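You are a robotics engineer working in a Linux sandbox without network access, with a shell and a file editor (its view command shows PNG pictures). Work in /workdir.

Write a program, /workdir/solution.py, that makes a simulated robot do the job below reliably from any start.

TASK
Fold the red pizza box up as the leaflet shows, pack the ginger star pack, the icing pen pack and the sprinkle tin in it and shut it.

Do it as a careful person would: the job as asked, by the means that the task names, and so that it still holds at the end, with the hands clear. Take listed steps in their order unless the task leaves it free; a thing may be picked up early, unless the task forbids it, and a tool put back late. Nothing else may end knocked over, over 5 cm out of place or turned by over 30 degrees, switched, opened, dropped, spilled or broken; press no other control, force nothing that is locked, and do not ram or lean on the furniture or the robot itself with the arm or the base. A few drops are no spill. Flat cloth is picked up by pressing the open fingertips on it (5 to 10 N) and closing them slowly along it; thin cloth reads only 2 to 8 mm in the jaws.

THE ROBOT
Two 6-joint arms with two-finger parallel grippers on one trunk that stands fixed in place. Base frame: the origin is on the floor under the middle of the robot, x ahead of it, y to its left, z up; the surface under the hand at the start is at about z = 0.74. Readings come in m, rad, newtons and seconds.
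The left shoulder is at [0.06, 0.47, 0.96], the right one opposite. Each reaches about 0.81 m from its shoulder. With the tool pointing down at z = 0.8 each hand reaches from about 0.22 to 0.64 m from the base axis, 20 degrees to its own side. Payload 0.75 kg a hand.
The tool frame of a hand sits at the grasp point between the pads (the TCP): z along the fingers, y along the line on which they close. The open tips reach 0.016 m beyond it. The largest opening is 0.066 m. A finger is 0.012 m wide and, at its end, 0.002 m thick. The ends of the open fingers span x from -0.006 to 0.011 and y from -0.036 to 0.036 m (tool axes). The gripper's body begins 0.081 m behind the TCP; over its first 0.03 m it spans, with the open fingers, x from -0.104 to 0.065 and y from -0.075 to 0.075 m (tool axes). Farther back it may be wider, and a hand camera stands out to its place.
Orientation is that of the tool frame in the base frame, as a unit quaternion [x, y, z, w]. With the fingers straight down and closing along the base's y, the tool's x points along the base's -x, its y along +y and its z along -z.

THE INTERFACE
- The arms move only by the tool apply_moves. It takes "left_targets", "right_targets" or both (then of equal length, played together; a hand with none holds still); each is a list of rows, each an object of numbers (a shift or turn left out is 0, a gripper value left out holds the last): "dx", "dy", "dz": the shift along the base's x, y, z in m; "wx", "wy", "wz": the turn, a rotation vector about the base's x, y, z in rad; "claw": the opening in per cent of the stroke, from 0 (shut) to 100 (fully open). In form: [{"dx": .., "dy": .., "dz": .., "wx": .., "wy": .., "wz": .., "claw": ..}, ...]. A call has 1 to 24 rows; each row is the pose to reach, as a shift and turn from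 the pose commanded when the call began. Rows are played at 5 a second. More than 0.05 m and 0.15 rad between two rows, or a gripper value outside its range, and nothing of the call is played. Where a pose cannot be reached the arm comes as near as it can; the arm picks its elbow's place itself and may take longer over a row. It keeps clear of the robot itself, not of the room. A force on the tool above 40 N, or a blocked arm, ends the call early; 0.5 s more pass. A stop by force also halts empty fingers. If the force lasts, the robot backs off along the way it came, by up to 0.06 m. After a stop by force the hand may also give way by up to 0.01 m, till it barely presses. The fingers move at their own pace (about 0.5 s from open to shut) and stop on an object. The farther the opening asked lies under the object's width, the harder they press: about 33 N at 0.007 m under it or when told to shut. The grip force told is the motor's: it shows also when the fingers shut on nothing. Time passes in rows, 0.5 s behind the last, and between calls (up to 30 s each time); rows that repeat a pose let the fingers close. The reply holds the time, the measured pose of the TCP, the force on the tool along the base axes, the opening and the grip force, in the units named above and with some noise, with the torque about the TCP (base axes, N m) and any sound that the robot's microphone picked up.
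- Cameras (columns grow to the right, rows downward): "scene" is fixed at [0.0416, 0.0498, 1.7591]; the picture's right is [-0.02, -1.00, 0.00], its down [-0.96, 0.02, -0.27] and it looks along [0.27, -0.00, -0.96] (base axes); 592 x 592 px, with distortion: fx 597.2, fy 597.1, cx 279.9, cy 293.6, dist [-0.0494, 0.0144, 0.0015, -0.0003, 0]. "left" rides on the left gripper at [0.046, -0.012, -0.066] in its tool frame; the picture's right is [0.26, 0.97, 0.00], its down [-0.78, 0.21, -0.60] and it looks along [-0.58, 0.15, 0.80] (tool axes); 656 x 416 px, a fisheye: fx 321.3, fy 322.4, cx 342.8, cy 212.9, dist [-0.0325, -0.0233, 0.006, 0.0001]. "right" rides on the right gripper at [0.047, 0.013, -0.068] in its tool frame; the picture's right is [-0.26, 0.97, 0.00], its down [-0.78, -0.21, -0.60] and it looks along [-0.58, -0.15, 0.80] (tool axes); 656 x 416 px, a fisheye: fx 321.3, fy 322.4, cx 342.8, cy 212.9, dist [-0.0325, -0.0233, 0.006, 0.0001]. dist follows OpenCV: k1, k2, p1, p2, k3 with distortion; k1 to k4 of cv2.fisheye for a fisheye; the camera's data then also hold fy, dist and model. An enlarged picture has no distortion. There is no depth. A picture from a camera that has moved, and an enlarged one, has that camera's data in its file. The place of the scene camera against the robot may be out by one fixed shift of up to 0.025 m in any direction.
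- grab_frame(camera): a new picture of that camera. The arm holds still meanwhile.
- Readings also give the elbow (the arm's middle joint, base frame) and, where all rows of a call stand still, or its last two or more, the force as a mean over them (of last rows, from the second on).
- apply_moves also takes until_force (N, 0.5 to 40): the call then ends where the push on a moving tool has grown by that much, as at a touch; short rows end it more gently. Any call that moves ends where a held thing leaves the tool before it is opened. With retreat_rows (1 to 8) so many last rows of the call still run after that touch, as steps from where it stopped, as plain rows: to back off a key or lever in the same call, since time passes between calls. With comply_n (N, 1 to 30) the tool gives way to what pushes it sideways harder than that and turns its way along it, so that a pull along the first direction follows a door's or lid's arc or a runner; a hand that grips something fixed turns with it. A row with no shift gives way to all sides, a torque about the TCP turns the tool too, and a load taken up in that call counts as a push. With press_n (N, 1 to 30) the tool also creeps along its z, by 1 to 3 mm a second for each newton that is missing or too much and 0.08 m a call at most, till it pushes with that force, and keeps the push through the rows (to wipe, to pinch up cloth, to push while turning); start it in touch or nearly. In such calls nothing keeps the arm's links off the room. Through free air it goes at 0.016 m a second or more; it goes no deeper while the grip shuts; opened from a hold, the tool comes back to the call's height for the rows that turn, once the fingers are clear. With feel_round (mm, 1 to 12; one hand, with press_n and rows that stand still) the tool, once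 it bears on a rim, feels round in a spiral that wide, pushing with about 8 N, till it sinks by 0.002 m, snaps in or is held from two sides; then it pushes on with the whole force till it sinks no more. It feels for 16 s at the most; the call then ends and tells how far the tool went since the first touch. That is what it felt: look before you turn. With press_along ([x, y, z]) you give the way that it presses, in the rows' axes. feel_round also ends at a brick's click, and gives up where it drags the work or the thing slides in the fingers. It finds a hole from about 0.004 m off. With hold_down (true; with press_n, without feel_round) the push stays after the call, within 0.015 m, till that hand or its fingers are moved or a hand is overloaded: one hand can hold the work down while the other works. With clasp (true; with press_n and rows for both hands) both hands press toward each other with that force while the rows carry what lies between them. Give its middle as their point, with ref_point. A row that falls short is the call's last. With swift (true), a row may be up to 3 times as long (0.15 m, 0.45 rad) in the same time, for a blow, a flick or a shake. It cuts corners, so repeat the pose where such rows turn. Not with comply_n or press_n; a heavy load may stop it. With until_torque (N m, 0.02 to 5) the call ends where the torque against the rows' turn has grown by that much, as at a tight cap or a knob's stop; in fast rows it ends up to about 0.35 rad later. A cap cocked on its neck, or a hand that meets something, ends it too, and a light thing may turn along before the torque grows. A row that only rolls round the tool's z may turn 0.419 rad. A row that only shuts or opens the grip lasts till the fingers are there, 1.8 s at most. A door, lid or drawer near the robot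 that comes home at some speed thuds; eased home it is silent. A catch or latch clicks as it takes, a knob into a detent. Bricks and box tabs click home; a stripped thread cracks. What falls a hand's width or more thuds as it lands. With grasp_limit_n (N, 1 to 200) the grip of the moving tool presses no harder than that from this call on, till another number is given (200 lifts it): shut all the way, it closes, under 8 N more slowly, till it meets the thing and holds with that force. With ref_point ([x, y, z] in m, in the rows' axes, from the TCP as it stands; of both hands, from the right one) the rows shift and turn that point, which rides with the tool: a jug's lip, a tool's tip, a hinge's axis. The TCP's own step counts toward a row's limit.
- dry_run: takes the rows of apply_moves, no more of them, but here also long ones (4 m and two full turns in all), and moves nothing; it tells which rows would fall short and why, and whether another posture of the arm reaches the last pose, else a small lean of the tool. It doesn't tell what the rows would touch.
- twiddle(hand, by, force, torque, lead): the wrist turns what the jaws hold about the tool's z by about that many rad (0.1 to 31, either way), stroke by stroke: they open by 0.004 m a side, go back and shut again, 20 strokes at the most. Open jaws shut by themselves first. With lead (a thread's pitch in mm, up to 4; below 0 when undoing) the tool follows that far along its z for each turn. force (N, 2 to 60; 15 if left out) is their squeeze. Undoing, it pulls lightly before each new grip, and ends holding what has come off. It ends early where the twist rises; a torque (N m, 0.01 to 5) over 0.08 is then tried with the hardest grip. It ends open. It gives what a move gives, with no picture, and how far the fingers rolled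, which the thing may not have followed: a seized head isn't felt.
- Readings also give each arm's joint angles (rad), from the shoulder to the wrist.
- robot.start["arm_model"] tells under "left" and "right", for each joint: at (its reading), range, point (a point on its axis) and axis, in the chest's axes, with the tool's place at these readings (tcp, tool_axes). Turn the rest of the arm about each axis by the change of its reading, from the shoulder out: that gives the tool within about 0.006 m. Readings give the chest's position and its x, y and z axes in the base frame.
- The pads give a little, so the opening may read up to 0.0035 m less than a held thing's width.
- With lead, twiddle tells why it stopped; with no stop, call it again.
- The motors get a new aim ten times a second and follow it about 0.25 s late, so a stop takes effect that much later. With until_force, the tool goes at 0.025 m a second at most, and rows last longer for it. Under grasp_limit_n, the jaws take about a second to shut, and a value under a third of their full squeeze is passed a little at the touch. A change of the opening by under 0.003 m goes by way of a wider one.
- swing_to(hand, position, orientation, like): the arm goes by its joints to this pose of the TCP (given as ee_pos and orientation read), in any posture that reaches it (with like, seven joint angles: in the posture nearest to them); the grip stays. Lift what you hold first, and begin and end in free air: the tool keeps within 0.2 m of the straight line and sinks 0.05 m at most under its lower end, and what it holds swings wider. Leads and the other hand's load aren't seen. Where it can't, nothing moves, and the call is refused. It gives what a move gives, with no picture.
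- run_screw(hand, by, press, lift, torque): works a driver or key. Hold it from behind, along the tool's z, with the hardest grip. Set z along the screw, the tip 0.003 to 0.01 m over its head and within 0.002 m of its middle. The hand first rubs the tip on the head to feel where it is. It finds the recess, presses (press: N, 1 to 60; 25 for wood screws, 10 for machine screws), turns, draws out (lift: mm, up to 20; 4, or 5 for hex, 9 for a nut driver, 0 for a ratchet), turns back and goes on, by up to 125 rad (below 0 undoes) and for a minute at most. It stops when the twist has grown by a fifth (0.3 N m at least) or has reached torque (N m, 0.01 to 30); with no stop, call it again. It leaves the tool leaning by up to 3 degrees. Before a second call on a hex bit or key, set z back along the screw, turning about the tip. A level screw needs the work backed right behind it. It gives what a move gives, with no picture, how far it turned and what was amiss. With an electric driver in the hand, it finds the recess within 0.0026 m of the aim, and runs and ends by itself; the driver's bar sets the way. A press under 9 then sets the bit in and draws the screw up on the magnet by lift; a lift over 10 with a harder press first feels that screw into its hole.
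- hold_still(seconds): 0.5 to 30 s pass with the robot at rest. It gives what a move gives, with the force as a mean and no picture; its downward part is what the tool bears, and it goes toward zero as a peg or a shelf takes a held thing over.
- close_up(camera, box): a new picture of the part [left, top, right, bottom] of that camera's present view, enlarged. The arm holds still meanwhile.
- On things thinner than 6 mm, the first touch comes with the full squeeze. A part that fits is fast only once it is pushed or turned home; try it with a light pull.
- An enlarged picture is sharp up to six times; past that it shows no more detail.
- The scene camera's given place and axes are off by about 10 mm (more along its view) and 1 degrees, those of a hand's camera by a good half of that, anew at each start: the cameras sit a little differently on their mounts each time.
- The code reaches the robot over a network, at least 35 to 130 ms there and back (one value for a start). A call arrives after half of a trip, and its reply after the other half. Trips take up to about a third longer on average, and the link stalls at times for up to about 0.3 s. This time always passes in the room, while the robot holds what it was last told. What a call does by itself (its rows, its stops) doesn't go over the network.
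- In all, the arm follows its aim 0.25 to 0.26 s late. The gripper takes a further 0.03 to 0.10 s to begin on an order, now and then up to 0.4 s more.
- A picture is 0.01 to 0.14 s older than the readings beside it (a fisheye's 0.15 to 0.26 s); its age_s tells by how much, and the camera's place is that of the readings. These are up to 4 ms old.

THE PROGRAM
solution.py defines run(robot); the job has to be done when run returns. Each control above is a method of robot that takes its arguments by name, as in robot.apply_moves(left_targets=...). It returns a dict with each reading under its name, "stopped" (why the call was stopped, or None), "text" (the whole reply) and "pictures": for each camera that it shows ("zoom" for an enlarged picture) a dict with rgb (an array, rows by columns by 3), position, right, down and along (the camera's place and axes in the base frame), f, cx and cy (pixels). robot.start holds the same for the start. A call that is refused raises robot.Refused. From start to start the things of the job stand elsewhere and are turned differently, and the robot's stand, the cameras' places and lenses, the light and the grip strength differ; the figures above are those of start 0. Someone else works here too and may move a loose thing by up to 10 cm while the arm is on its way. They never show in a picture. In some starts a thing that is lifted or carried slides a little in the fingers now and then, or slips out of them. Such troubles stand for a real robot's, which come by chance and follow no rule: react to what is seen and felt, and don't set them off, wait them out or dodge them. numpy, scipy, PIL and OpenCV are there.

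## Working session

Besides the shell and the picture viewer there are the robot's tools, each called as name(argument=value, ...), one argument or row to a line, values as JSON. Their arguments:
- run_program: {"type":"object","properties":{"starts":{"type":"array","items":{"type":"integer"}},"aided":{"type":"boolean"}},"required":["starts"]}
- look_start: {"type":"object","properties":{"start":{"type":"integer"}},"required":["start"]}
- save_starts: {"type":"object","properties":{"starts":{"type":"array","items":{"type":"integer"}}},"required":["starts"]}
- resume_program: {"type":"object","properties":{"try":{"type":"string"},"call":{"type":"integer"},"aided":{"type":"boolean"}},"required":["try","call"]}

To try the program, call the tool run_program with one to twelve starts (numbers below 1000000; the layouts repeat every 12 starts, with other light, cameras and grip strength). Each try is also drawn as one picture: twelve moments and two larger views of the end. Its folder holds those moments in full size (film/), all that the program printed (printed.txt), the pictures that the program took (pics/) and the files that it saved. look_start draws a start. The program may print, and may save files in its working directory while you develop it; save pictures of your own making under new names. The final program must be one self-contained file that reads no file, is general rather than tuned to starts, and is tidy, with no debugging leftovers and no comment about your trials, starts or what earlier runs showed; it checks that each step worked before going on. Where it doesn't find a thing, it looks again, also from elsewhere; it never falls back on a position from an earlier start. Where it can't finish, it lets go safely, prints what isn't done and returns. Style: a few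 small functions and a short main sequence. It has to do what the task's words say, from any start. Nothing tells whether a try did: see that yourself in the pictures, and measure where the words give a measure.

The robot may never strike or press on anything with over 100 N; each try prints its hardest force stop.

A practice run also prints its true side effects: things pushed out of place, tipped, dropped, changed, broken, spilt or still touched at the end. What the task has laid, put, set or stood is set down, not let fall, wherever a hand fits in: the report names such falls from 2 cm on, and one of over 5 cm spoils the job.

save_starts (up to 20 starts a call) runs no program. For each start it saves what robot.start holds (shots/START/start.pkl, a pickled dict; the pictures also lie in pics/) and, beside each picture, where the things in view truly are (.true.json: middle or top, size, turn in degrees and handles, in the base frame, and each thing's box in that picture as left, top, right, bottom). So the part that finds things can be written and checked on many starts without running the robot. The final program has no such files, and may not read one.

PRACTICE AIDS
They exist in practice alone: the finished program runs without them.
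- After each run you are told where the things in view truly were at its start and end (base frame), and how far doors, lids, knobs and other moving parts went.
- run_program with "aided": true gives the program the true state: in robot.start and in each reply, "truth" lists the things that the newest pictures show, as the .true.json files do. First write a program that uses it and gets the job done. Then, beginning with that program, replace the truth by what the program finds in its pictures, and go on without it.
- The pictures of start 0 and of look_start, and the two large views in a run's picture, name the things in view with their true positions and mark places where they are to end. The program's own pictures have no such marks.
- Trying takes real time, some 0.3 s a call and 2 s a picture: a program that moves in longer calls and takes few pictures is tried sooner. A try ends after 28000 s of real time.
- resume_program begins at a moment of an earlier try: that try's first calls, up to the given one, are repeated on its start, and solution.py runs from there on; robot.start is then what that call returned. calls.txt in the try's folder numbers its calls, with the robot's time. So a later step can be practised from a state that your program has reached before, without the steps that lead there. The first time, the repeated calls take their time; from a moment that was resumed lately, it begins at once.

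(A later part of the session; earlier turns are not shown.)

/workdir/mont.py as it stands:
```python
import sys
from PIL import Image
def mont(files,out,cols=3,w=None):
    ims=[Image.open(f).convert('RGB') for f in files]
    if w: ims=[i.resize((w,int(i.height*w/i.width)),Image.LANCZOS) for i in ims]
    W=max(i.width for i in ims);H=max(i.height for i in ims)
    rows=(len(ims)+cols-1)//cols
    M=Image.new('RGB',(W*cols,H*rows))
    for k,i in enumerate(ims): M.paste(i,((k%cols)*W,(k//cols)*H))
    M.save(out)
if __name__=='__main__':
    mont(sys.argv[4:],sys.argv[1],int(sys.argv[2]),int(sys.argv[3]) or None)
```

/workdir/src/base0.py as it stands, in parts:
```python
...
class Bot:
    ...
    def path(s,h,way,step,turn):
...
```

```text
truly, at the start (base frame, m): red pizza box middle [0.462, -0.006, 0.741], turned 158.0 degrees; ginger star pack middle [0.604, 0.327, 0.753], turned 57.0 degrees; red pizza box inside top [0.461, -0.007, 0.743], turned 158.0 degrees; icing pen pack middle [0.462, 0.302, 0.75], turned 149.0 degrees; sprinkle tin middle [0.34, 0.28, 0.753], turned 26.0 degrees; red pizza box right back ear middle [0.32, -0.071, 0.741], turned to 0.0 degrees (shut 90.0, open 0.0); red pizza box right side middle [0.361, 0.034, 0.741], turned to -0.0 degrees (shut 90.0, open 0.0); red pizza box back wall middle [0.42, -0.111, 0.741], turned to -0.0 degrees (shut 90.0, open 0.0); red pizza box right lid wing middle [0.288, -0.179, 0.741], turned to 0.0 degrees (shut 90.0, open 0.0); red pizza box right front ear middle [0.402, 0.139, 0.741], turned to -0.0 degrees (shut 90.0, open 0.0); red pizza box lid middle [0.38, -0.211, 0.741], turned to 0.0 degrees (shut 90.0, open 0.0); red pizza box front wall middle [0.503, 0.1, 0.741], turned to -0.0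 degrees (shut 90.0, open 0.0); red pizza box inner wall middle [0.525, 0.155, 0.741], turned to -0.0 degrees (shut 90.0, open 0.0); red pizza box wall top middle [0.514, 0.128, 0.741], turned to -0.0 degrees (shut 90.0, open 0.0); red pizza box left back ear middle [0.521, -0.15, 0.741], turned to 0.0 degrees (shut 90.0, open 0.0); red pizza box left side middle [0.562, -0.045, 0.741], turned to -0.0 degrees (shut 90.0, open 0.0)
truly, at the end (base frame, m): red pizza box middle [0.395, 0.074, 0.741], turned -178.0 degrees; red pizza box inside top [0.395, 0.073, 0.743], turned -178.0 degrees; red pizza box wall top middle [0.393, 0.158, 0.794], turned to 91.3 degrees (shut 90.0, open 0.0); red pizza box front wall middle [0.393, 0.161, 0.768], turned to 89.5 degrees (shut 90.0, open 0.0); red pizza box lid flap middle [0.393, 0.15, 0.777], turned to 88.7 degrees (shut 90.0, open 0.0); red pizza box right lid wing middle [0.32, 0.069, 0.776], turned to 93.2 degrees (shut 90.0, open 0.0); red pizza box lid middle [0.396, 0.067, 0.797], turned to 90.8 degrees (shut 90.0, open 0.0); red pizza box right side middle [0.314, 0.072, 0.768], turned to 90.1 degrees (shut 90.0, open 0.0); red pizza box left side middle [0.476, 0.077, 0.768], turned to 91.1 degrees (shut 90.0, open 0.0)
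truly, parts that move: red pizza box right back ear turns from 90 (shut) to 0 (open) degrees: 0 at the start, -51.8 to 164.9 on the way, 90.9 at the end; red pizza box right side turns from 90 (shut) to 0 (open) degrees: -0 at the start, -0 to 154.2 on the way, 90.1 at the end; red pizza box back wall turns from 90 (shut) to 0 (open) degrees: -0 at the start, -0.5 to 90.5 on the way, 87.6 at the end; red pizza box right lid wing turns from 90 (shut) to 0 (open) degrees: 0 at the start, 0 to 156.6 on the way, 93.2 at the end; red pizza box right front ear turns from 90 (shut) to 0 (open) degrees: -0 at the start, -51.4 to 162.6 on the way, 89.6 at the end; red pizza box lid turns from 90 (shut) to 0 (open) degrees: 0 at the start, -1 to 90.8 on the way, 90.8 at the end; red pizza box front wall turns from 90 (shut) to 0 (open) degrees: -0 at the start, -0.1 to 90.5 on the way, 89.5 at the end; red pizza box inner wall turns from 90 (shut) to 0 (open) degrees: -0 at the start, -0.2 to 106.3 on the way, 88 at the end
The box is folded, packed and shut.

start 163: the program ran to its end; ended at 2971 s after 1359 calls; force stops 1, the hardest at 40 N; side effects: none; picture: runs/063_start163/film.png
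truly, at the start (base frame, m): red pizza box middle [0.446, -0.072, 0.741], turned 169.0 degrees; ginger star pack middle [0.693, 0.25, 0.753], turned 75.0 degrees; red pizza box inside top [0.446, -0.073, 0.743], turned 169.0 degrees; icing pen pack middle [0.541, 0.273, 0.75], turned -53.0 degrees; sprinkle tin middle [0.38, 0.269, 0.753], turned -17.0 degrees; red pizza box right side middle [0.34, -0.051, 0.741], turned to -0.0 degrees (shut 90.0, open 0.0); red pizza box right front ear middle [0.361, 0.059, 0.741], turned to -0.0 degrees (shut 90.0, open 0.0); red pizza box front wall middle [0.467, 0.039, 0.741], turned to -0.0 degrees (shut 90.0, open 0.0); red pizza box right back ear middle [0.319, -0.162, 0.741], turned to 0.0 degrees (shut 90.0, open 0.0); red pizza box wall top middle [0.473, 0.069, 0.741], turned to -0.0 degrees (shut 90.0, open 0.0); red pizza box back wall middle [0.424, -0.183, 0.741], turned to -0.0 degrees (shut 90.0, open 0.0); red pizza box inner wall middle [0.479, 0.098, 0.741], turned to -0.0 degrees (shut 90.0, open 0.0); red pizza box left side middle [0.552, -0.092, 0.741], turned to -0.0 degrees (shut 90.0, open 0.0); red pizza box left front ear middle [0.573, 0.018, 0.741], turned to -0.0 degrees (shut 90.0, open 0.0); red pizza box left back ear middle [0.531, -0.203, 0.741], turned to 0.0 degrees (shut 90.0, open 0.0); red pizza box right lid wing middle [0.307, -0.274, 0.741], turned to 0.0 degrees (shut 90.0, open 0.0)
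truly, at the end (base frame, m): red pizza box middle [0.399, 0.065, 0.741], turned 180.0 degrees; red pizza box inside top [0.399, 0.063, 0.743], turned 180.0 degrees; red pizza box wall top middle [0.399, 0.148, 0.795], turned to 90.3 degrees (shut 90.0, open 0.0); red pizza box front wall middle [0.399, 0.152, 0.768], turned to 89.5 degrees (shut 90.0, open 0.0); red pizza box lid flap middle [0.399, 0.14, 0.778], turned to 89.0 degrees (shut 90.0, open 0.0); red pizza box inner wall middle [0.399, 0.144, 0.768], turned to 88.9 degrees (shut 90.0, open 0.0); red pizza box right lid wing middle [0.324, 0.062, 0.777], turned to 94.5 degrees (shut 90.0, open 0.0); red pizza box right side middle [0.318, 0.065, 0.768], turned to 89.9 degrees (shut 90.0, open 0.0); red pizza box lid middle [0.399, 0.057, 0.797], turned to 90.5 degrees (shut 90.0, open 0.0); red pizza box left side middle [0.481, 0.065, 0.768], turned to 89.9 degrees (shut 90.0, open 0.0)
truly, parts that move: red pizza box right side turns from 90 (shut) to 0 (open) degrees: -0 at the start, -0 to 151.6 on the way, 89.9 at the end; red pizza box right front ear turns from 90 (shut) to 0 (open) degrees: -0 at the start, -41.3 to 165.8 on the way, 89.6 at the end; red pizza box front wall turns from 90 (shut) to 0 (open) degrees: -0 at the start, -0.1 to 90.5 on the way, 89.5 at the end; red pizza box right back ear turns from 90 (shut) to 0 (open) degrees: 0 at the start, -41.7 to 164.5 on the way, 91.2 at the end; red pizza box wall top turns from 90 (shut) to 0 (open) degrees: -0 at the start, -0.3 to 96.3 on the way, 90.3 at the end; red pizza box back wall turns from 90 (shut) to 0 (open) degrees: -0 at the start, -0.9 to 90.5 on the way, 87.6 at the end; red pizza box inner wall turns from 90 (shut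) to 0 (open) degrees: -0 at the start, -0.2 to 111.1 on the way, 88.9 at the end; red pizza box left side turns from 90 (shut) to 0 (open) degrees: -0 at the start, -0 to 159.9 on the way, 89.9 at the end
The box is folded, packed and shut.

start 164: the program ran to its end; ended at 2775 s after 1341 calls; force stops 0; side effects: none; picture: runs/063_start164/film.png
truly, at the start (base frame, m): red pizza box middle [0.422, -0.311, 0.741], turned 130.0 degrees; ginger star pack middle [0.634, -0.083, 0.753], turned 172.0 degrees; red pizza box inside top [0.421, -0.312, 0.743], turned 130.0 degrees; icing pen pack middle [0.435, -0.067, 0.75], turned 125.0 degrees; sprinkle tin middle [0.508, -0.017, 0.753], turned 161.0 degrees; red pizza box back wall middle [0.335, -0.383, 0.741], turned to -0.0 degrees (shut 90.0, open 0.0); red pizza box right side middle [0.353, -0.228, 0.741], turned to -0.0 degrees (shut 90.0, open 0.0); red pizza box right back ear middle [0.266, -0.3, 0.741], turned to 0.0 degrees (shut 90.0, open 0.0); red pizza box left side middle [0.491, -0.394, 0.741], turned to -0.0 degrees (shut 90.0, open 0.0); red pizza box left back ear middle [0.404, -0.466, 0.741], turned to 0.0 degrees (shut 90.0, open 0.0); leaflet middle [0.534, -0.526, 0.873], turned -137.0 degrees; red pizza box front wall middle [0.509, -0.239, 0.741], turned to -0.0 degrees (shut 90.0, open 0.0); red pizza box lid middle [0.252, -0.452, 0.741], turned to 0.0 degrees (shut 90.0, open 0.0); red pizza box right front ear middle [0.44, -0.156, 0.741], turned to -0.0 degrees (shut 90.0, open 0.0); red pizza box right lid wing middle [0.187, -0.379, 0.741], turned to 0.0 degrees (shut 90.0, open 0.0); red pizza box wall top middle [0.532, -0.22, 0.741], turned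 to -0.0 degrees (shut 90.0, open 0.0)
truly, at the end (base frame, m): red pizza box middle [0.462, -0.007, 0.741], turned 178.0 degrees; leaflet middle [0.534, -0.526, 0.873], turned -137.0 degrees; red pizza box right back ear middle [0.407, -0.088, 0.768], turned to 90.0 degrees (shut 90.0, open 0.0); red pizza box wall top middle [0.465, 0.077, 0.795], turned to 89.7 degrees (shut 90.0, open 0.0); red pizza box back wall middle [0.459, -0.094, 0.768], turned to 87.7 degrees (shut 90.0, open 0.0); red pizza box front wall middle [0.465, 0.08, 0.768], turned to 89.5 degrees (shut 90.0, open 0.0); red pizza box inner wall middle [0.465, 0.073, 0.768], turned to 89.6 degrees (shut 90.0, open 0.0); red pizza box lid flap middle [0.465, 0.068, 0.773], turned to 87.4 degrees (shut 90.0, open 0.0)
truly, parts that move: red pizza box back wall turns from 90 (shut) to 0 (open) degrees: -0 at the start, -0.7 to 90.5 on the way, 87.7 at the end; red pizza box right side turns from 90 (shut) to 0 (open) degrees: -0 at the start, -0 to 153.7 on the way, 89.9 at the end; red pizza box right back ear turns from 90 (shut) to 0 (open) degrees: 0 at the start, -49.7 to 164 on the way, 90 at the end; red pizza box left side turns from 90 (shut) to 0 (open) degrees: -0 at the start, -0 to 150.1 on the way, 89.7 at the end; red pizza box left back ear turns from 90 (shut) to 0 (open) degrees: 0 at the start, -35.7 to 164.9 on the way, 89.7 at the end; red pizza box front wall turns from 90 (shut) to 0 (open) degrees: -0 at the start, -0.1 to 90.5 on the way, 89.5 at the end; red pizza box lid turns from 90 (shut) to 0 (open) degrees: 0 at the start, -1 to 92.3 on the way, 92.3 at the end; red pizza box right front ear turns from 90 (shut) to 0 (open) degrees: -0 at the start, -49.3 to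 165.7 on the way, 89.6 at the end
The box is folded, packed and shut.

start 165: the program ran to its end; ended at 2207 s after 1006 calls; force stops 0; side effects: none; picture: runs/063_start165/film.png
truly, at the start (base frame, m): red pizza box middle [0.419, 0.004, 0.741], turned -177.0 degrees; ginger star pack middle [0.592, 0.305, 0.753], turned -8.0 degrees; red pizza box inside top [0.419, 0.002, 0.743], turned -177.0 degrees; icing pen pack middle [0.437, 0.298, 0.75], turned -64.0 degrees; sprinkle tin middle [0.333, 0.263, 0.753], turned -107.0 degrees; red pizza box right side middle [0.311, -0.002, 0.741], turned to -0.0 degrees (shut 90.0, open 0.0); red pizza box right front ear middle [0.305, 0.11, 0.741], turned to -0.0 degrees (shut 90.0, open 0.0); red pizza box right back ear middle [0.317, -0.115, 0.741], turned to 0.0 degrees (shut 90.0, open 0.0); red pizza box front wall middle [0.412, 0.117, 0.741], turned to -0.0 degrees (shut 90.0, open 0.0); red pizza box back wall middle [0.425, -0.109, 0.741], turned to -0.0 degrees (shut 90.0, open 0.0); red pizza box wall top middle [0.411, 0.147, 0.741], turned to -0.0 degrees (shut 90.0, open 0.0); red pizza box inner wall middle [0.409, 0.176, 0.741], turned to -0.0 degrees (shut 90.0, open 0.0); red pizza box right lid wing middle [0.334, -0.226, 0.741], turned to 0.0 degrees (shut 90.0, open 0.0); red pizza box left side middle [0.527, 0.01, 0.741], turned to -0.0 degrees (shut 90.0, open 0.0); red pizza box left front ear middle [0.52, 0.122, 0.741], turned to -0.0 degrees (shut 90.0, open 0.0); red pizza box lid middle [0.431, -0.217, 0.741], turned to 0.0 degrees (shut 90.0, open 0.0)
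truly, at the end (base frame, m): red pizza box middle [0.396, 0.072, 0.741], turned -179.0 degrees; red pizza box inside top [0.396, 0.07, 0.743], turned -179.0 degrees; red pizza box wall top middle [0.394, 0.155, 0.795], turned to 89.4 degrees (shut 90.0, open 0.0); red pizza box front wall middle [0.394, 0.159, 0.768], turned to 89.5 degrees (shut 90.0, open 0.0); red pizza box lid flap middle [0.394, 0.147, 0.775], turned to 88.3 degrees (shut 90.0, open 0.0); red pizza box right lid wing middle [0.32, 0.067, 0.775], turned to 95.0 degrees (shut 90.0, open 0.0); red pizza box right side middle [0.314, 0.07, 0.768], turned to 89.8 degrees (shut 90.0, open 0.0); red pizza box lid middle [0.396, 0.065, 0.796], turned to 91.3 degrees (shut 90.0, open 0.0); red pizza box left side middle [0.477, 0.073, 0.768], turned to 90.7 degrees (shut 90.0, open 0.0)
truly, parts that move: red pizza box right side turns from 90 (shut) to 0 (open) degrees: -0 at the start, -0 to 153.6 on the way, 89.8 at the end; red pizza box right front ear turns from 90 (shut) to 0 (open) degrees: -0 at the start, -48.9 to 164.2 on the way, 89.6 at the end; red pizza box right back ear turns from 90 (shut) to 0 (open) degrees: 0 at the start, -49.3 to 164.3 on the way, 90.8 at the end; red pizza box front wall turns from 90 (shut) to 0 (open) degrees: -0 at the start, -0.1 to 90.5 on the way, 89.5 at the end; red pizza box back wall turns from 90 (shut) to 0 (open) degrees: -0 at the start, -0.4 to 90.5 on the way, 87.6 at the end; red pizza box wall top turns from 90 (shut) to 0 (open) degrees: -0 at the start, -0.2 to 97.7 on the way, 89.4 at the end; red pizza box inner wall turns from 90 (shut) to 0 (open) degrees: -0 at the start, -0.1 to 110.4 on the way, 89.9 at the end; red pizza box right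 lid wing turns from 90 (shut) to 0 (open) degrees: 0 at the start, 0 to 159.6 on the way, 95 at the end
The box is folded, packed and shut.

start 166: the program ran to its end; ended at 2426 s after 1131 calls; force stops 2, the hardest at 40 N; side effects: none; picture: runs/063_start166/film.png
truly, at the start (base frame, m): red pizza box middle [0.398, -0.049, 0.741], turned -174.0 degrees; ginger star pack middle [0.539, 0.25, 0.753], turned 175.0 degrees; red pizza box inside top [0.398, -0.05, 0.743], turned -174.0 degrees; icing pen pack middle [0.408, 0.267, 0.75], turned -91.0 degrees; sprinkle tin middle [0.32, 0.227, 0.753], turned 15.0 degrees; red pizza box right side middle [0.291, -0.06, 0.741], turned to -0.0 degrees (shut 90.0, open 0.0); red pizza box right front ear middle [0.279, 0.052, 0.741], turned to -0.0 degrees (shut 90.0, open 0.0); red pizza box right back ear middle [0.302, -0.172, 0.741], turned to 0.0 degrees (shut 90.0, open 0.0); red pizza box front wall middle [0.387, 0.064, 0.741], turned to -0.0 degrees (shut 90.0, open 0.0); red pizza box back wall middle [0.41, -0.161, 0.741], turned to -0.0 degrees (shut 90.0, open 0.0); red pizza box wall top middle [0.384, 0.094, 0.741], turned to -0.0 degrees (shut 90.0, open 0.0); red pizza box inner wall middle [0.381, 0.123, 0.741], turned to -0.0 degrees (shut 90.0, open 0.0); red pizza box left side middle [0.506, -0.038, 0.741], turned to -0.0 degrees (shut 90.0, open 0.0); red pizza box left front ear middle [0.494, 0.074, 0.741], turned to -0.0 degrees (shut 90.0, open 0.0); red pizza box right lid wing middle [0.324, -0.282, 0.741], turned to 0.0 degrees (shut 90.0, open 0.0); red pizza box left back ear middle [0.517, -0.15, 0.741], turned to 0.0 degrees (shut 90.0, open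 0.0)
truly, at the end (base frame, m): red pizza box middle [0.404, 0.083, 0.741], turned -179.0 degrees; red pizza box inside top [0.404, 0.081, 0.743], turned -179.0 degrees; red pizza box wall top middle [0.402, 0.166, 0.794], turned to 91.8 degrees (shut 90.0, open 0.0); red pizza box front wall middle [0.402, 0.17, 0.768], turned to 89.5 degrees (shut 90.0, open 0.0); red pizza box lid flap middle [0.402, 0.158, 0.775], turned to 88.3 degrees (shut 90.0, open 0.0); red pizza box inner wall middle [0.402, 0.163, 0.768], turned to 87.4 degrees (shut 90.0, open 0.0); red pizza box right lid wing middle [0.327, 0.078, 0.775], turned to 89.3 degrees (shut 90.0, open 0.0); red pizza box right side middle [0.322, 0.081, 0.768], turned to 89.9 degrees (shut 90.0, open 0.0); red pizza box lid middle [0.404, 0.076, 0.796], turned to 91.3 degrees (shut 90.0, open 0.0); red pizza box left side middle [0.485, 0.084, 0.768], turned to 89.9 degrees (shut 90.0, open 0.0)
truly, parts that move: red pizza box right side turns from 90 (shut) to 0 (open) degrees: -0 at the start, -0 to 152.9 on the way, 89.9 at the end; red pizza box right front ear turns from 90 (shut) to 0 (open) degrees: -0 at the start, -46.7 to 164.8 on the way, 89.6 at the end; red pizza box right back ear turns from 90 (shut) to 0 (open) degrees: 0 at the start, -47 to 164.7 on the way, 91.4 at the end; red pizza box front wall turns from 90 (shut) to 0 (open) degrees: -0 at the start, -0.1 to 90.5 on the way, 89.5 at the end; red pizza box back wall turns from 90 (shut) to 0 (open) degrees: -0 at the start, -0.6 to 90.5 on the way, 87.7 at the end; red pizza box wall top turns from 90 (shut) to 0 (open) degrees: -0 at the start, -0.4 to 97 on the way, 91.8 at the end; red pizza box inner wall turns from 90 (shut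) to 0 (open) degrees: -0 at the start, -0.2 to 99.7 on the way, 87.4 at the end; red pizza box left side turns from 90 (shut) to 0 (open) degrees: -0 at the start, -0 to 151.3 on the way, 89.9 at the end
The box is folded, packed and shut.

start 167: the program ran to its end; ended at 2463 s after 1155 calls; force stops 1, the hardest at 40 N; side effects: none; picture: runs/063_start167/film.png
truly, at the start (base frame, m): red pizza box middle [0.365, -0.057, 0.741], turned -143.0 degrees; ginger star pack middle [0.558, 0.252, 0.753], turned -143.0 degrees; red pizza box inside top [0.366, -0.058, 0.743], turned -143.0 degrees; icing pen pack middle [0.358, 0.274, 0.75], turned -69.0 degrees; sprinkle tin middle [0.265, 0.28, 0.753], turned -70.0 degrees; red pizza box right front ear middle [0.211, -0.032, 0.741], turned to -0.0 degrees (shut 90.0, open 0.0); red pizza box right side middle [0.278, -0.122, 0.741], turned to -0.0 degrees (shut 90.0, open 0.0); red pizza box front wall middle [0.296, 0.033, 0.741], turned to -0.0 degrees (shut 90.0, open 0.0); red pizza box wall top middle [0.278, 0.057, 0.741], turned to -0.0 degrees (shut 90.0, open 0.0); red pizza box inner wall middle [0.261, 0.081, 0.741], turned to -0.0 degrees (shut 90.0, open 0.0); red pizza box left front ear middle [0.383, 0.098, 0.741], turned to -0.0 degrees (shut 90.0, open 0.0); red pizza box left side middle [0.451, 0.008, 0.741], turned to -0.0 degrees (shut 90.0, open 0.0); red pizza box right back ear middle [0.346, -0.212, 0.741], turned to 0.0 degrees (shut 90.0, open 0.0); red pizza box back wall middle [0.433, -0.147, 0.741], turned to -0.0 degrees (shut 90.0, open 0.0); red pizza box left back ear middle [0.519, -0.082, 0.741], turned to 0.0 degrees (shut 90.0, open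 0.0); red pizza box lid middle [0.498, -0.234, 0.741], turned to 0.0 degrees (shut 90.0, open 0.0)
truly, at the end (base frame, m): red pizza box middle [0.396, 0.078, 0.741], turned -179.0 degrees; red pizza box inside top [0.396, 0.076, 0.743], turned -179.0 degrees; red pizza box wall top middle [0.394, 0.162, 0.795], turned to 90.0 degrees (shut 90.0, open 0.0); red pizza box front wall middle [0.394, 0.165, 0.768], turned to 89.5 degrees (shut 90.0, open 0.0); red pizza box lid flap middle [0.394, 0.153, 0.778], turned to 89.0 degrees (shut 90.0, open 0.0); red pizza box right lid wing middle [0.32, 0.074, 0.777], turned to 94.5 degrees (shut 90.0, open 0.0); red pizza box right side middle [0.314, 0.076, 0.768], turned to 90.0 degrees (shut 90.0, open 0.0); red pizza box lid middle [0.396, 0.071, 0.797], turned to 90.4 degrees (shut 90.0, open 0.0); red pizza box left side middle [0.478, 0.08, 0.768], turned to 89.2 degrees (shut 90.0, open 0.0)
truly, parts that move: red pizza box right front ear turns from 90 (shut) to 0 (open) degrees: -0 at the start, -43.4 to 164.8 on the way, 89.6 at the end; red pizza box right side turns from 90 (shut) to 0 (open) degrees: -0 at the start, -0 to 152.1 on the way, 90 at the end; red pizza box front wall turns from 90 (shut) to 0 (open) degrees: -0 at the start, -0.1 to 90.5 on the way, 89.5 at the end; red pizza box wall top turns from 90 (shut) to 0 (open) degrees: -0 at the start, -0.2 to 96.7 on the way, 90 at the end; red pizza box inner wall turns from 90 (shut) to 0 (open) degrees: -0 at the start, -0.1 to 99.1 on the way, 89.2 at the end; red pizza box left front ear turns from 90 (shut) to 0 (open) degrees: -0 at the start, -29.8 to 165.7 on the way, 89.6 at the end; red pizza box left side turns from 90 (shut) to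 0 (open) degrees: -0 at the start, -0 to 148.8 on the way, 89.2 at the end; red pizza box right back ear turns from 90 (shut) to 0 (open) degrees: 0 at the start, -43.8 to 163.4 on the way, 91 at the end
The box is folded, packed and shut.
```

```bash
cd /workdir; cat tmp/lastlook.py; python3 tmp/lastlook.py 063 156 157 158 159 160 161 162 163 164 165 166 167; ls -la tmp/in_063.png tmp/end_063.png; cmp solution.py tmp/final_v14.py && echo same; ls runs/063_start164; cat runs/063_start1*/printed.txt | sort | uniq -c
```

```text
import sys,glob,os
sys.path.insert(0,'/workdir')
from mont import mont
run=sys.argv[1]; ins=[]; ends=[]
for n in sys.argv[2:]:
    fs=sorted(glob.glob(f'/workdir/runs/{run}_start{n}/pics/*.png'),key=lambda f:int(os.path.basename(f).split('_')[0]))
    num=[int(os.path.basename(f).split('_')[0]) for f in fs]
    single=[i for i in range(len(fs)) if num[i]-1 not in num and num[i]+1 not in num]
    ins.append(fs[single[-1]]); ends.append(fs[-1])
    print(n,os.path.basename(fs[single[-1]]),[os.path.basename(f) for f in fs[single[-1]+1:]])
mont(ins,f'/workdir/tmp/in_{run}.png',3,480); mont(ends,f'/workdir/tmp/end_{run}.png',3,480)
156 1003_left.png ['1027_right.png', '1028_left.png', '1062_right.png', '1063_left.png']
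157 1055_left.png ['1082_right.png', '1083_left.png', '1118_right.png', '1119_left.png']
158 1239_left.png ['1266_right.png', '1267_left.png', '1302_right.png', '1303_left.png']
159 1195_left.png ['1217_right.png', '1218_left.png', '1251_right.png', '1252_left.png']
160 1084_left.png ['1109_right.png', '1110_left.png', '1147_right.png', '1148_left.png']
161 1146_left.png ['1171_right.png', '1172_left.png', '1206_right.png', '1207_left.png']
162 1081_left.png ['1103_right.png', '1104_left.png', '1131_right.png', '1132_left.png', '1166_right.png', '1167_left.png']
163 1357_left.png ['1387_right.png', '1388_left.png', '1425_right.png', '1426_left.png']
164 1314_right.png ['1331_right.png', '1332_left.png', '1362_right.png', '1363_left.png', '1406_right.png', '1407_left.png']
165 1008_left.png ['1034_right.png', '1035_left.png', '1067_right.png', '1068_left.png']
166 1131_left.png ['1155_right.png', '1156_left.png', '1193_right.png', '1194_left.png']
167 1161_left.png ['1181_right.png', '1182_left.png', '1217_right.png', '1218_left.png']
-rw-r--r-- 1 agent agent 2264804 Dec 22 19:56 tmp/end_063.png
-rw-r--r-- 1 agent agent 2392766 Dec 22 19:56 tmp/in_063.png
same
calls.txt
film
film.png
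pics
printed.txt
solution.py
     12 The box is folded, packed and shut.
```

View /workdir/tmp/in_063.png

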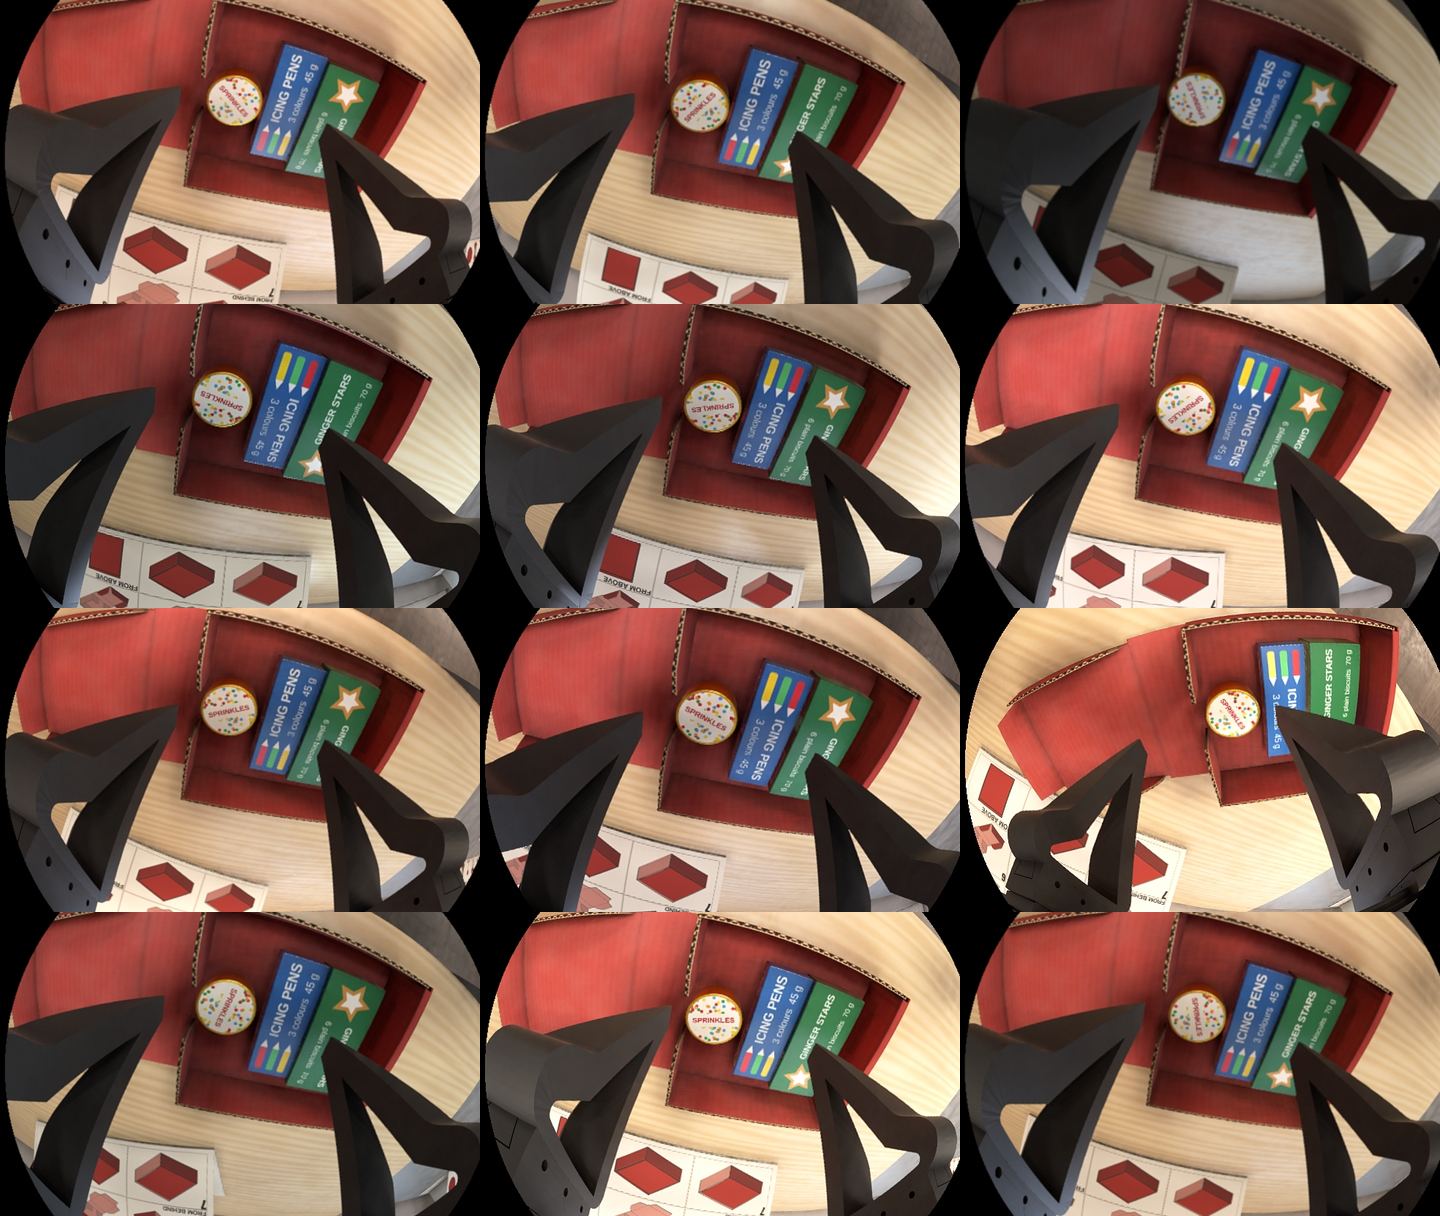

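View /workdir/tmp/end_063.png

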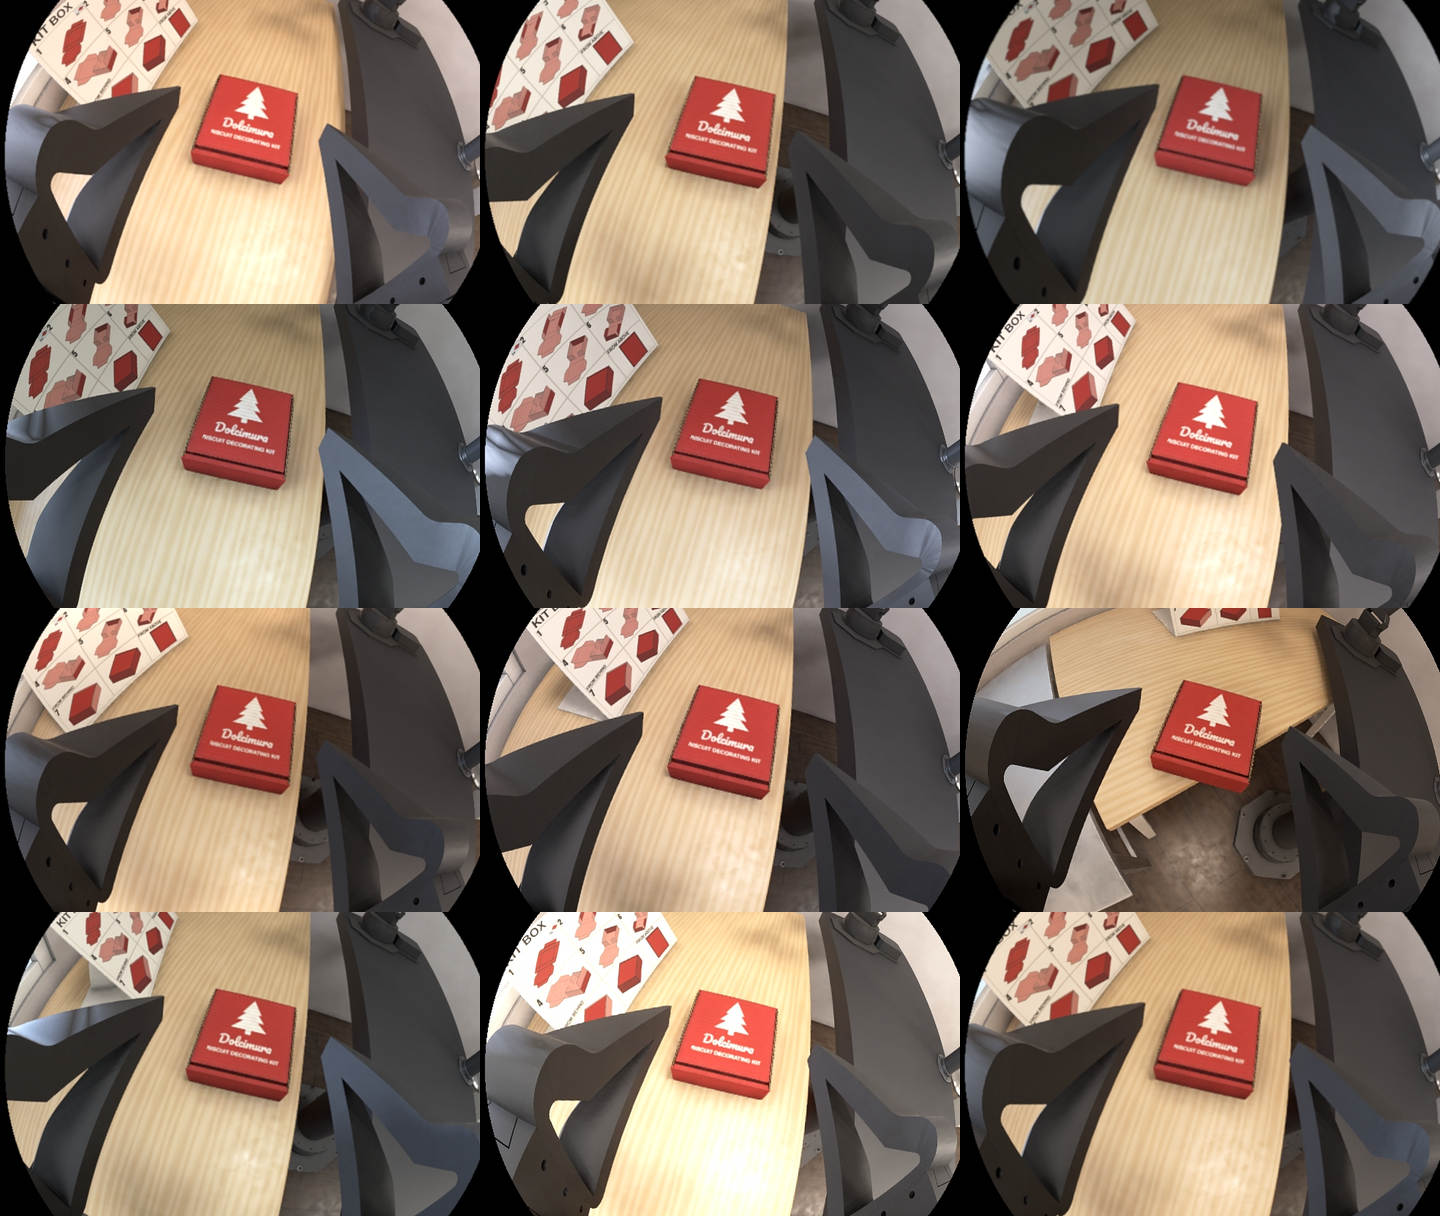

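View /workdir/runs/063_start164/film.png

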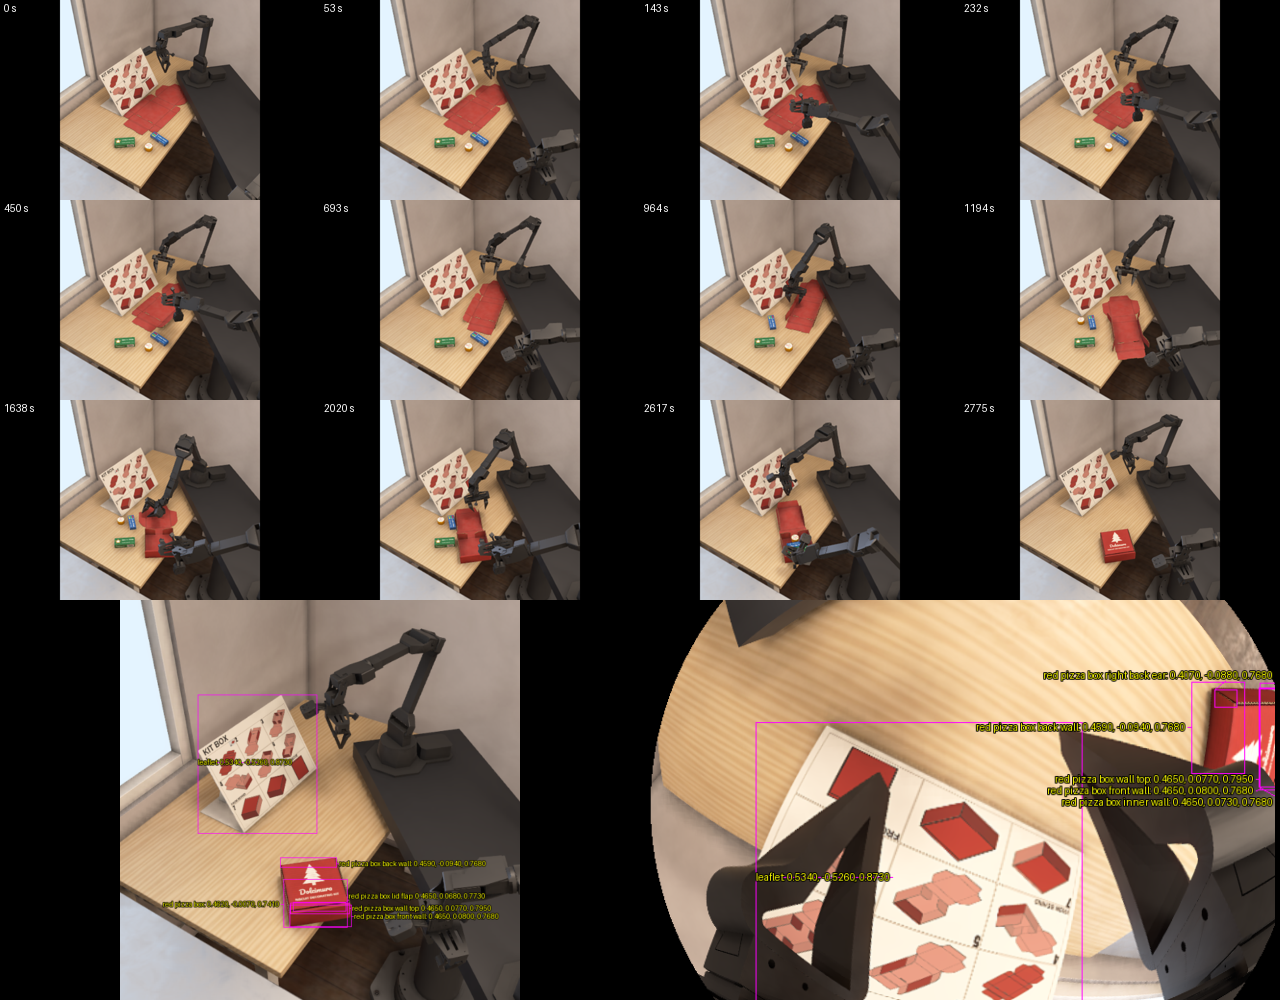

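```bash
cd /workdir; grep -n 'open(\|truth\|pickle\|imwrite\|imread\|np\.load\|np\.save\|TODO\|debug\|sleep' solution.py; grep -n 'print(' solution.py; grep -n '^import\|^from' solution.py; echo; grep -n -i '#.*\(trial\|start [0-9]\|run [0-9]\|earlier\)' solution.py; head -5 runs/063_start163/calls.txt | cut -c1-220; echo; for n in $(seq 156 167); do echo "== $n"; grep -i 'stop\|slip\|left the\|thud\|refus' runs/063_start$n/calls.txt | cut -c1-200 | head -8; done; grep -n -A48 '^def pack_things' solution.py
```

```text
1775:        print("The box is folded, packed and shut.")
1777:        print(f"Stopped, because {reason}. Not done: {', '.join(name for _, name in steps)}.")
2:import re
3:from contextlib import suppress
4:from dataclasses import dataclass, field, replace
5:from itertools import cycle, islice, product
7:import cv2
8:import numpy as np
9:from scipy.spatial.transform import Rotation

1 2.4 s apply_moves
2 3.2 s apply_moves
3 6.0 s apply_moves
4 6.9 s apply_moves
5 7.0 s grab_frame

== 156
== 157
== 158
== 159
== 160
== 161
== 162
== 163
== 164
== 165
== 166
== 167
1749:def pack_things(bench):
1750-    while bench.things:
1751-        pack(bench, bench.things[0])
1752-        bench.things.pop(0)
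1753-
1754-
1755-def shut_lid(bench):
1756-    """Bring the lid over till it is felt to go all the way down and is seen to stay there."""
1757-    for _ in range(7):
1758-        bench.bring(LID_STATION)
1759-        down = (lift_lid if bench.angle(*LID) < 7 else close_lid)(bench.arms, bench.box)
1760-        bench.watch(*LID)
1761-        if down and bench.angle("back") > 81 and bench.angle(*LID) > 173:
1762-            return
1763-    raise Failed("the lid does not stay shut")
1764-
1765-
1766-def run(robot):
1767-    bench = Bench(robot)
1768-    steps = [(Bench.prepare, "finding the box"), (fold_sides, "the sides"), (fold_ears, "the ears"),
1769-             (fold_front, "the front wall"), (fold_lid_flaps, "the lid's wings and flap"),
1770-             (pack_things, "packing"), (shut_lid, "shutting the lid")]
1771-    try:
1772-        while steps:
1773-            steps[0][0](bench)
1774-            steps.pop(0)
1775-        print("The box is folded, packed and shut.")
1776-    except Failed as reason:
1777-        print(f"Stopped, because {reason}. Not done: {', '.join(name for _, name in steps)}.")
1778-    for arm in bench.arms:
1779-        with suppress(Failed):
1780-            arm.move(replace(arm.aim, gap=min(arm.gap() + 0.01, JAWS), squeeze=0, push=EZ * 0, rows=3))
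1781-            arm.park(TABLE + 0.2)
```

```bash
cd /workdir; for n in $(seq 156 167); do python3 - $n <<'E'
import sys,glob,os
n=sys.argv[1]
fs=sorted(glob.glob(f'runs/063_start{n}/pics/*.png'),key=lambda f:int(os.path.basename(f).split('_')[0]))
num=[int(os.path.basename(f).split('_')[0]) for f in fs]
single=[os.path.basename(fs[i])[:-4] for i in range(len(fs)) if num[i]-1 not in num and num[i]+1 not in num]
print(n,len(single),single[-18:])
E
done
```

```text
156 34 ['058_left', '062_left', '065_left', '069_left', '072_left', '076_left', '081_left', '085_left', '088_left', '093_left', '868_left', '893_left', '910_left', '919_left', '942_left', '965_left', '974_left', '1003_left']
157 40 ['082_left', '085_left', '089_left', '092_left', '096_left', '099_left', '104_left', '896_left', '924_left', '939_left', '959_left', '963_right', '965_left', '969_left', '996_left', '1024_left', '1033_left', '1055_left']
158 42 ['089_left', '092_left', '096_left', '099_left', '104_left', '1042_left', '1066_left', '1081_left', '1090_left', '1120_left', '1143_left', '1152_left', '1167_left', '1171_left', '1176_left', '1182_left', '1208_left', '1239_left']
159 37 ['070_left', '073_left', '077_left', '080_left', '084_left', '088_left', '091_left', '095_left', '098_left', '103_left', '1051_left', '1080_left', '1098_left', '1107_left', '1135_left', '1161_left', '1170_left', '1195_left']
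160 37 ['070_left', '074_left', '077_left', '081_left', '084_left', '088_left', '091_left', '095_left', '098_left', '103_left', '946_left', '972_left', '988_left', '997_left', '1022_left', '1045_left', '1054_left', '1084_left']
161 42 ['089_left', '092_left', '096_left', '099_left', '104_left', '939_left', '956_left', '959_left', '962_left', '966_left', '988_left', '1017_left', '1034_left', '1043_left', '1076_left', '1104_left', '1113_left', '1146_left']
162 37 ['070_left', '074_left', '077_left', '081_left', '084_left', '088_left', '091_left', '095_left', '098_left', '103_left', '936_left', '966_left', '982_left', '991_left', '1019_left', '1046_left', '1055_left', '1081_left']
163 40 ['082_left', '085_left', '089_left', '093_left', '097_left', '100_left', '105_left', '1158_left', '1174_left', '1188_left', '1218_left', '1237_left', '1246_left', '1275_left', '1298_left', '1307_left', '1331_left', '1357_left']
164 43 ['092_left', '096_left', '099_left', '104_left', '520_right', '544_right', '567_right', '593_right', '1144_right', '1162_right', '1175_right', '1202_right', '1222_right', '1234_right', '1264_right', '1280_right', '1290_right', '1314_right']
165 37 ['071_left', '075_left', '078_left', '082_left', '085_left', '089_left', '092_left', '096_left', '099_left', '104_left', '849_left', '873_left', '910_left', '919_left', '947_left', '971_left', '980_left', '1008_left']
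166 40 ['082_left', '086_left', '090_left', '093_left', '097_left', '100_left', '105_left', '301_right', '303_left', '961_left', '984_left', '1004_left', '1013_left', '1039_left', '1063_left', '1072_left', '1099_left', '1131_left']
167 40 ['082_left', '085_left', '089_left', '092_left', '096_left', '099_left', '104_left', '244_right', '246_left', '1019_left', '1046_left', '1062_left', '1071_left', '1075_left', '1099_left', '1123_left', '1132_left', '1161_left']
```

```bash
cd /workdir; python3 - <<'E'
import sys
sys.path.insert(0,'/workdir')
from mont import mont
sel={157:['924_left','939_left','959_left','963_right','969_left'],
158:['1152_left','1167_left','1171_left','1182_left','1208_left'],
161:['939_left','956_left','962_left','966_left','988_left'],
163:['1158_left','1174_left','1188_left','1307_left','1331_left'],
167:['1046_left','1062_left','1071_left','1075_left','1099_left']}
mont([f'runs/063_start{n}/pics/{p}.png' for n,ps in sel.items() for p in ps],'tmp/retry_063.png',5,380)
E
grep -n -A45 '^def pack(' solution.py; grep -n -A50 '^def pick\|^def carry\|^def take' solution.py | head -120
```

```text
1723:def pack(bench, thing):
1724-    """Move the thing till it is seen lying in its row. A pack is set down behind it, where the fingers have room.
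1725-    If one hand cannot get there, the other takes over."""
1726-    arm = bench.nearer_arm(thing)
1727-    for attempt in range(14):
1728-        bench.watch()
1729-        bench.bring(LID_STATION if arm.side > 0 else PRESS_STATION, 0.015)
1730-        box = bench.box
1731-        find(arm, box, thing)
1732-        x, y = box.plan(thing.corners(thing.pose)).T
1733-        behind, ahead = vec(thing.row - y.min(), y.max() - thing.row) - 500 * thing.size[1]
1734-        slack = 5 + attempt / 4
1735-        inside = np.abs(x).max() < 74 and ahead < (slack if thing.round() else 9)
1736-        if inside and behind < slack:
1737-            return
1738-        goal = vec(*box.at(0, thing.row - (0 if thing.round() else 19))[:2], box.pose[2])
1739-        try:
1740-            if inside and y.min() > -52 and not thing.round():
1741-                nudge(arm, box, thing)
1742-            else:
1743-                move_thing(arm, box, thing, [goal])
1744-        except Failed:
1745-            arm = arm.other
1746-    raise Failed(f"the {thing.name} does not lie in the box")
1747-
1748-
1749-def pack_things(bench):
1750-    while bench.things:
1751-        pack(bench, bench.things[0])
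1752-        bench.things.pop(0)
1753-
1754-
1755-def shut_lid(bench):
1756-    """Bring the lid over till it is felt to go all the way down and is seen to stay there."""
1757-    for _ in range(7):
1758-        bench.bring(LID_STATION)
1759-        down = (lift_lid if bench.angle(*LID) < 7 else close_lid)(bench.arms, bench.box)
1760-        bench.watch(*LID)
1761-        if down and bench.angle("back") > 81 and bench.angle(*LID) > 173:
1762-            return
1763-    raise Failed("the lid does not stay shut")
1764-
1765-
1766-def run(robot):
1767-    bench = Bench(robot)
1768-    steps = [(Bench.prepare, "finding the box"), (fold_sides, "the sides"), (fold_ears, "the ears"),
1330:def carry_box(arms, box, goal, meanwhile=None):
1331-    """Take the box by a raised side and slide it to the goal (x, y, yaw); tilt it there if something
1332-    is to be done meanwhile."""
1333-    def grips(s, y, lean, finger, steps):
1334-        return [Aim(moved.at(81.5 * s, y, 34), axes(moved.way(0, lean, -1), moved.way(finger, 0)), CARD, squeeze=0.003)
1335-                for moved in map(Box, np.linspace(box.pose, goal, steps))]
1336-
1337-    ways = [(s, y, lean, finger) for lean in (0, 0.3, -0.3) for y in (0, -40, 40) for s in (1, -1) for finger in (1, -1)
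1338-            if box.angles.get(("side", s), 0) > 70]
1339-    rims = box.rims()
1340-    options = ((arm, grips(*way, 3), way) for way in ways for arm in arms)
1341-    arm, _, way = choose(options, avoid=rims[rims[:, 2] > TABLE + 0.08])
1342-    aims = grips(*way, int(np.abs((goal - box.pose) / vec(0.012, 0.012, 0.04)).max()) + 3)
1343-    height = max(ABOVE_WALLS, rims[:, 2].max() + 0.02)
1344-    arm.make_room(aims[-1])
1345-    if arm.travel(replace(aims[0], gap=0.06, squeeze=0), height, 0.002) and arm.move(replace(aims[0], rows=5), *aims):
1346-        if meanwhile:
1347-            arm.move(aims[-1].shifted(EZ * 0.036, rows=5))
1348-            meanwhile()
1349-            arm.move(replace(aims[-1], rows=5))
1350-    arm.move(replace(arm.aim, gap=0.05, squeeze=0, rows=4))
1351-    let_go(arm)
1352-
1353-
1354-# ---------------------------------------------------------------- the things to pack
1355-
1356-RAYS = np.stack([np.cos(np.radians(np.arange(0, 360, 10))), np.sin(np.radians(np.arange(0, 360, 10)))])
1357-
1358-
1359-@dataclass
1360-class Thing:
1361-    """A pack or a round tin: its size, its colours in various lights (HSV ranges of top and side),
1362-    its row in the box (mm) and where it was seen last (x, y, yaw)."""
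1363-    name: str
1364-    size: np.ndarray
1365-    paints: list
1366-    row: float
1367-    pose: np.ndarray = None
1368-
1369-    def round(self):
1370-        return self.size[0] == self.size[1]
1371-
1372-    def corners(self, pose, foot=TABLE):
1373-        plan = RAYS.T if self.round() else CORNERS[::2, :2] * 2 - 1
1374-        plan = plan * self.size[:2] / 2 @ rotation(EZ * pose[2])[:2, :2].T + pose[:2]
1375-        return np.vstack([np.c_[plan, np.full(len(plan), z)] for z in (foot, foot + self.size[2])])
1376-
1377-    def match(self, view, masks, blob, foot):
1378-        """How far (in metres) the outline that fits the blob best usually misses it, and the pose of that outline."""
1379-        camera, reach, seen = view.camera(), blob @ RAYS, (blob @ RAYS).max(0) + 0.7
1380-        free = sample(cv2.erode(view.arm.mask, np.ones((5, 5)), borderValue=0), blob[reach.argmax(0)]) > 0.99
```

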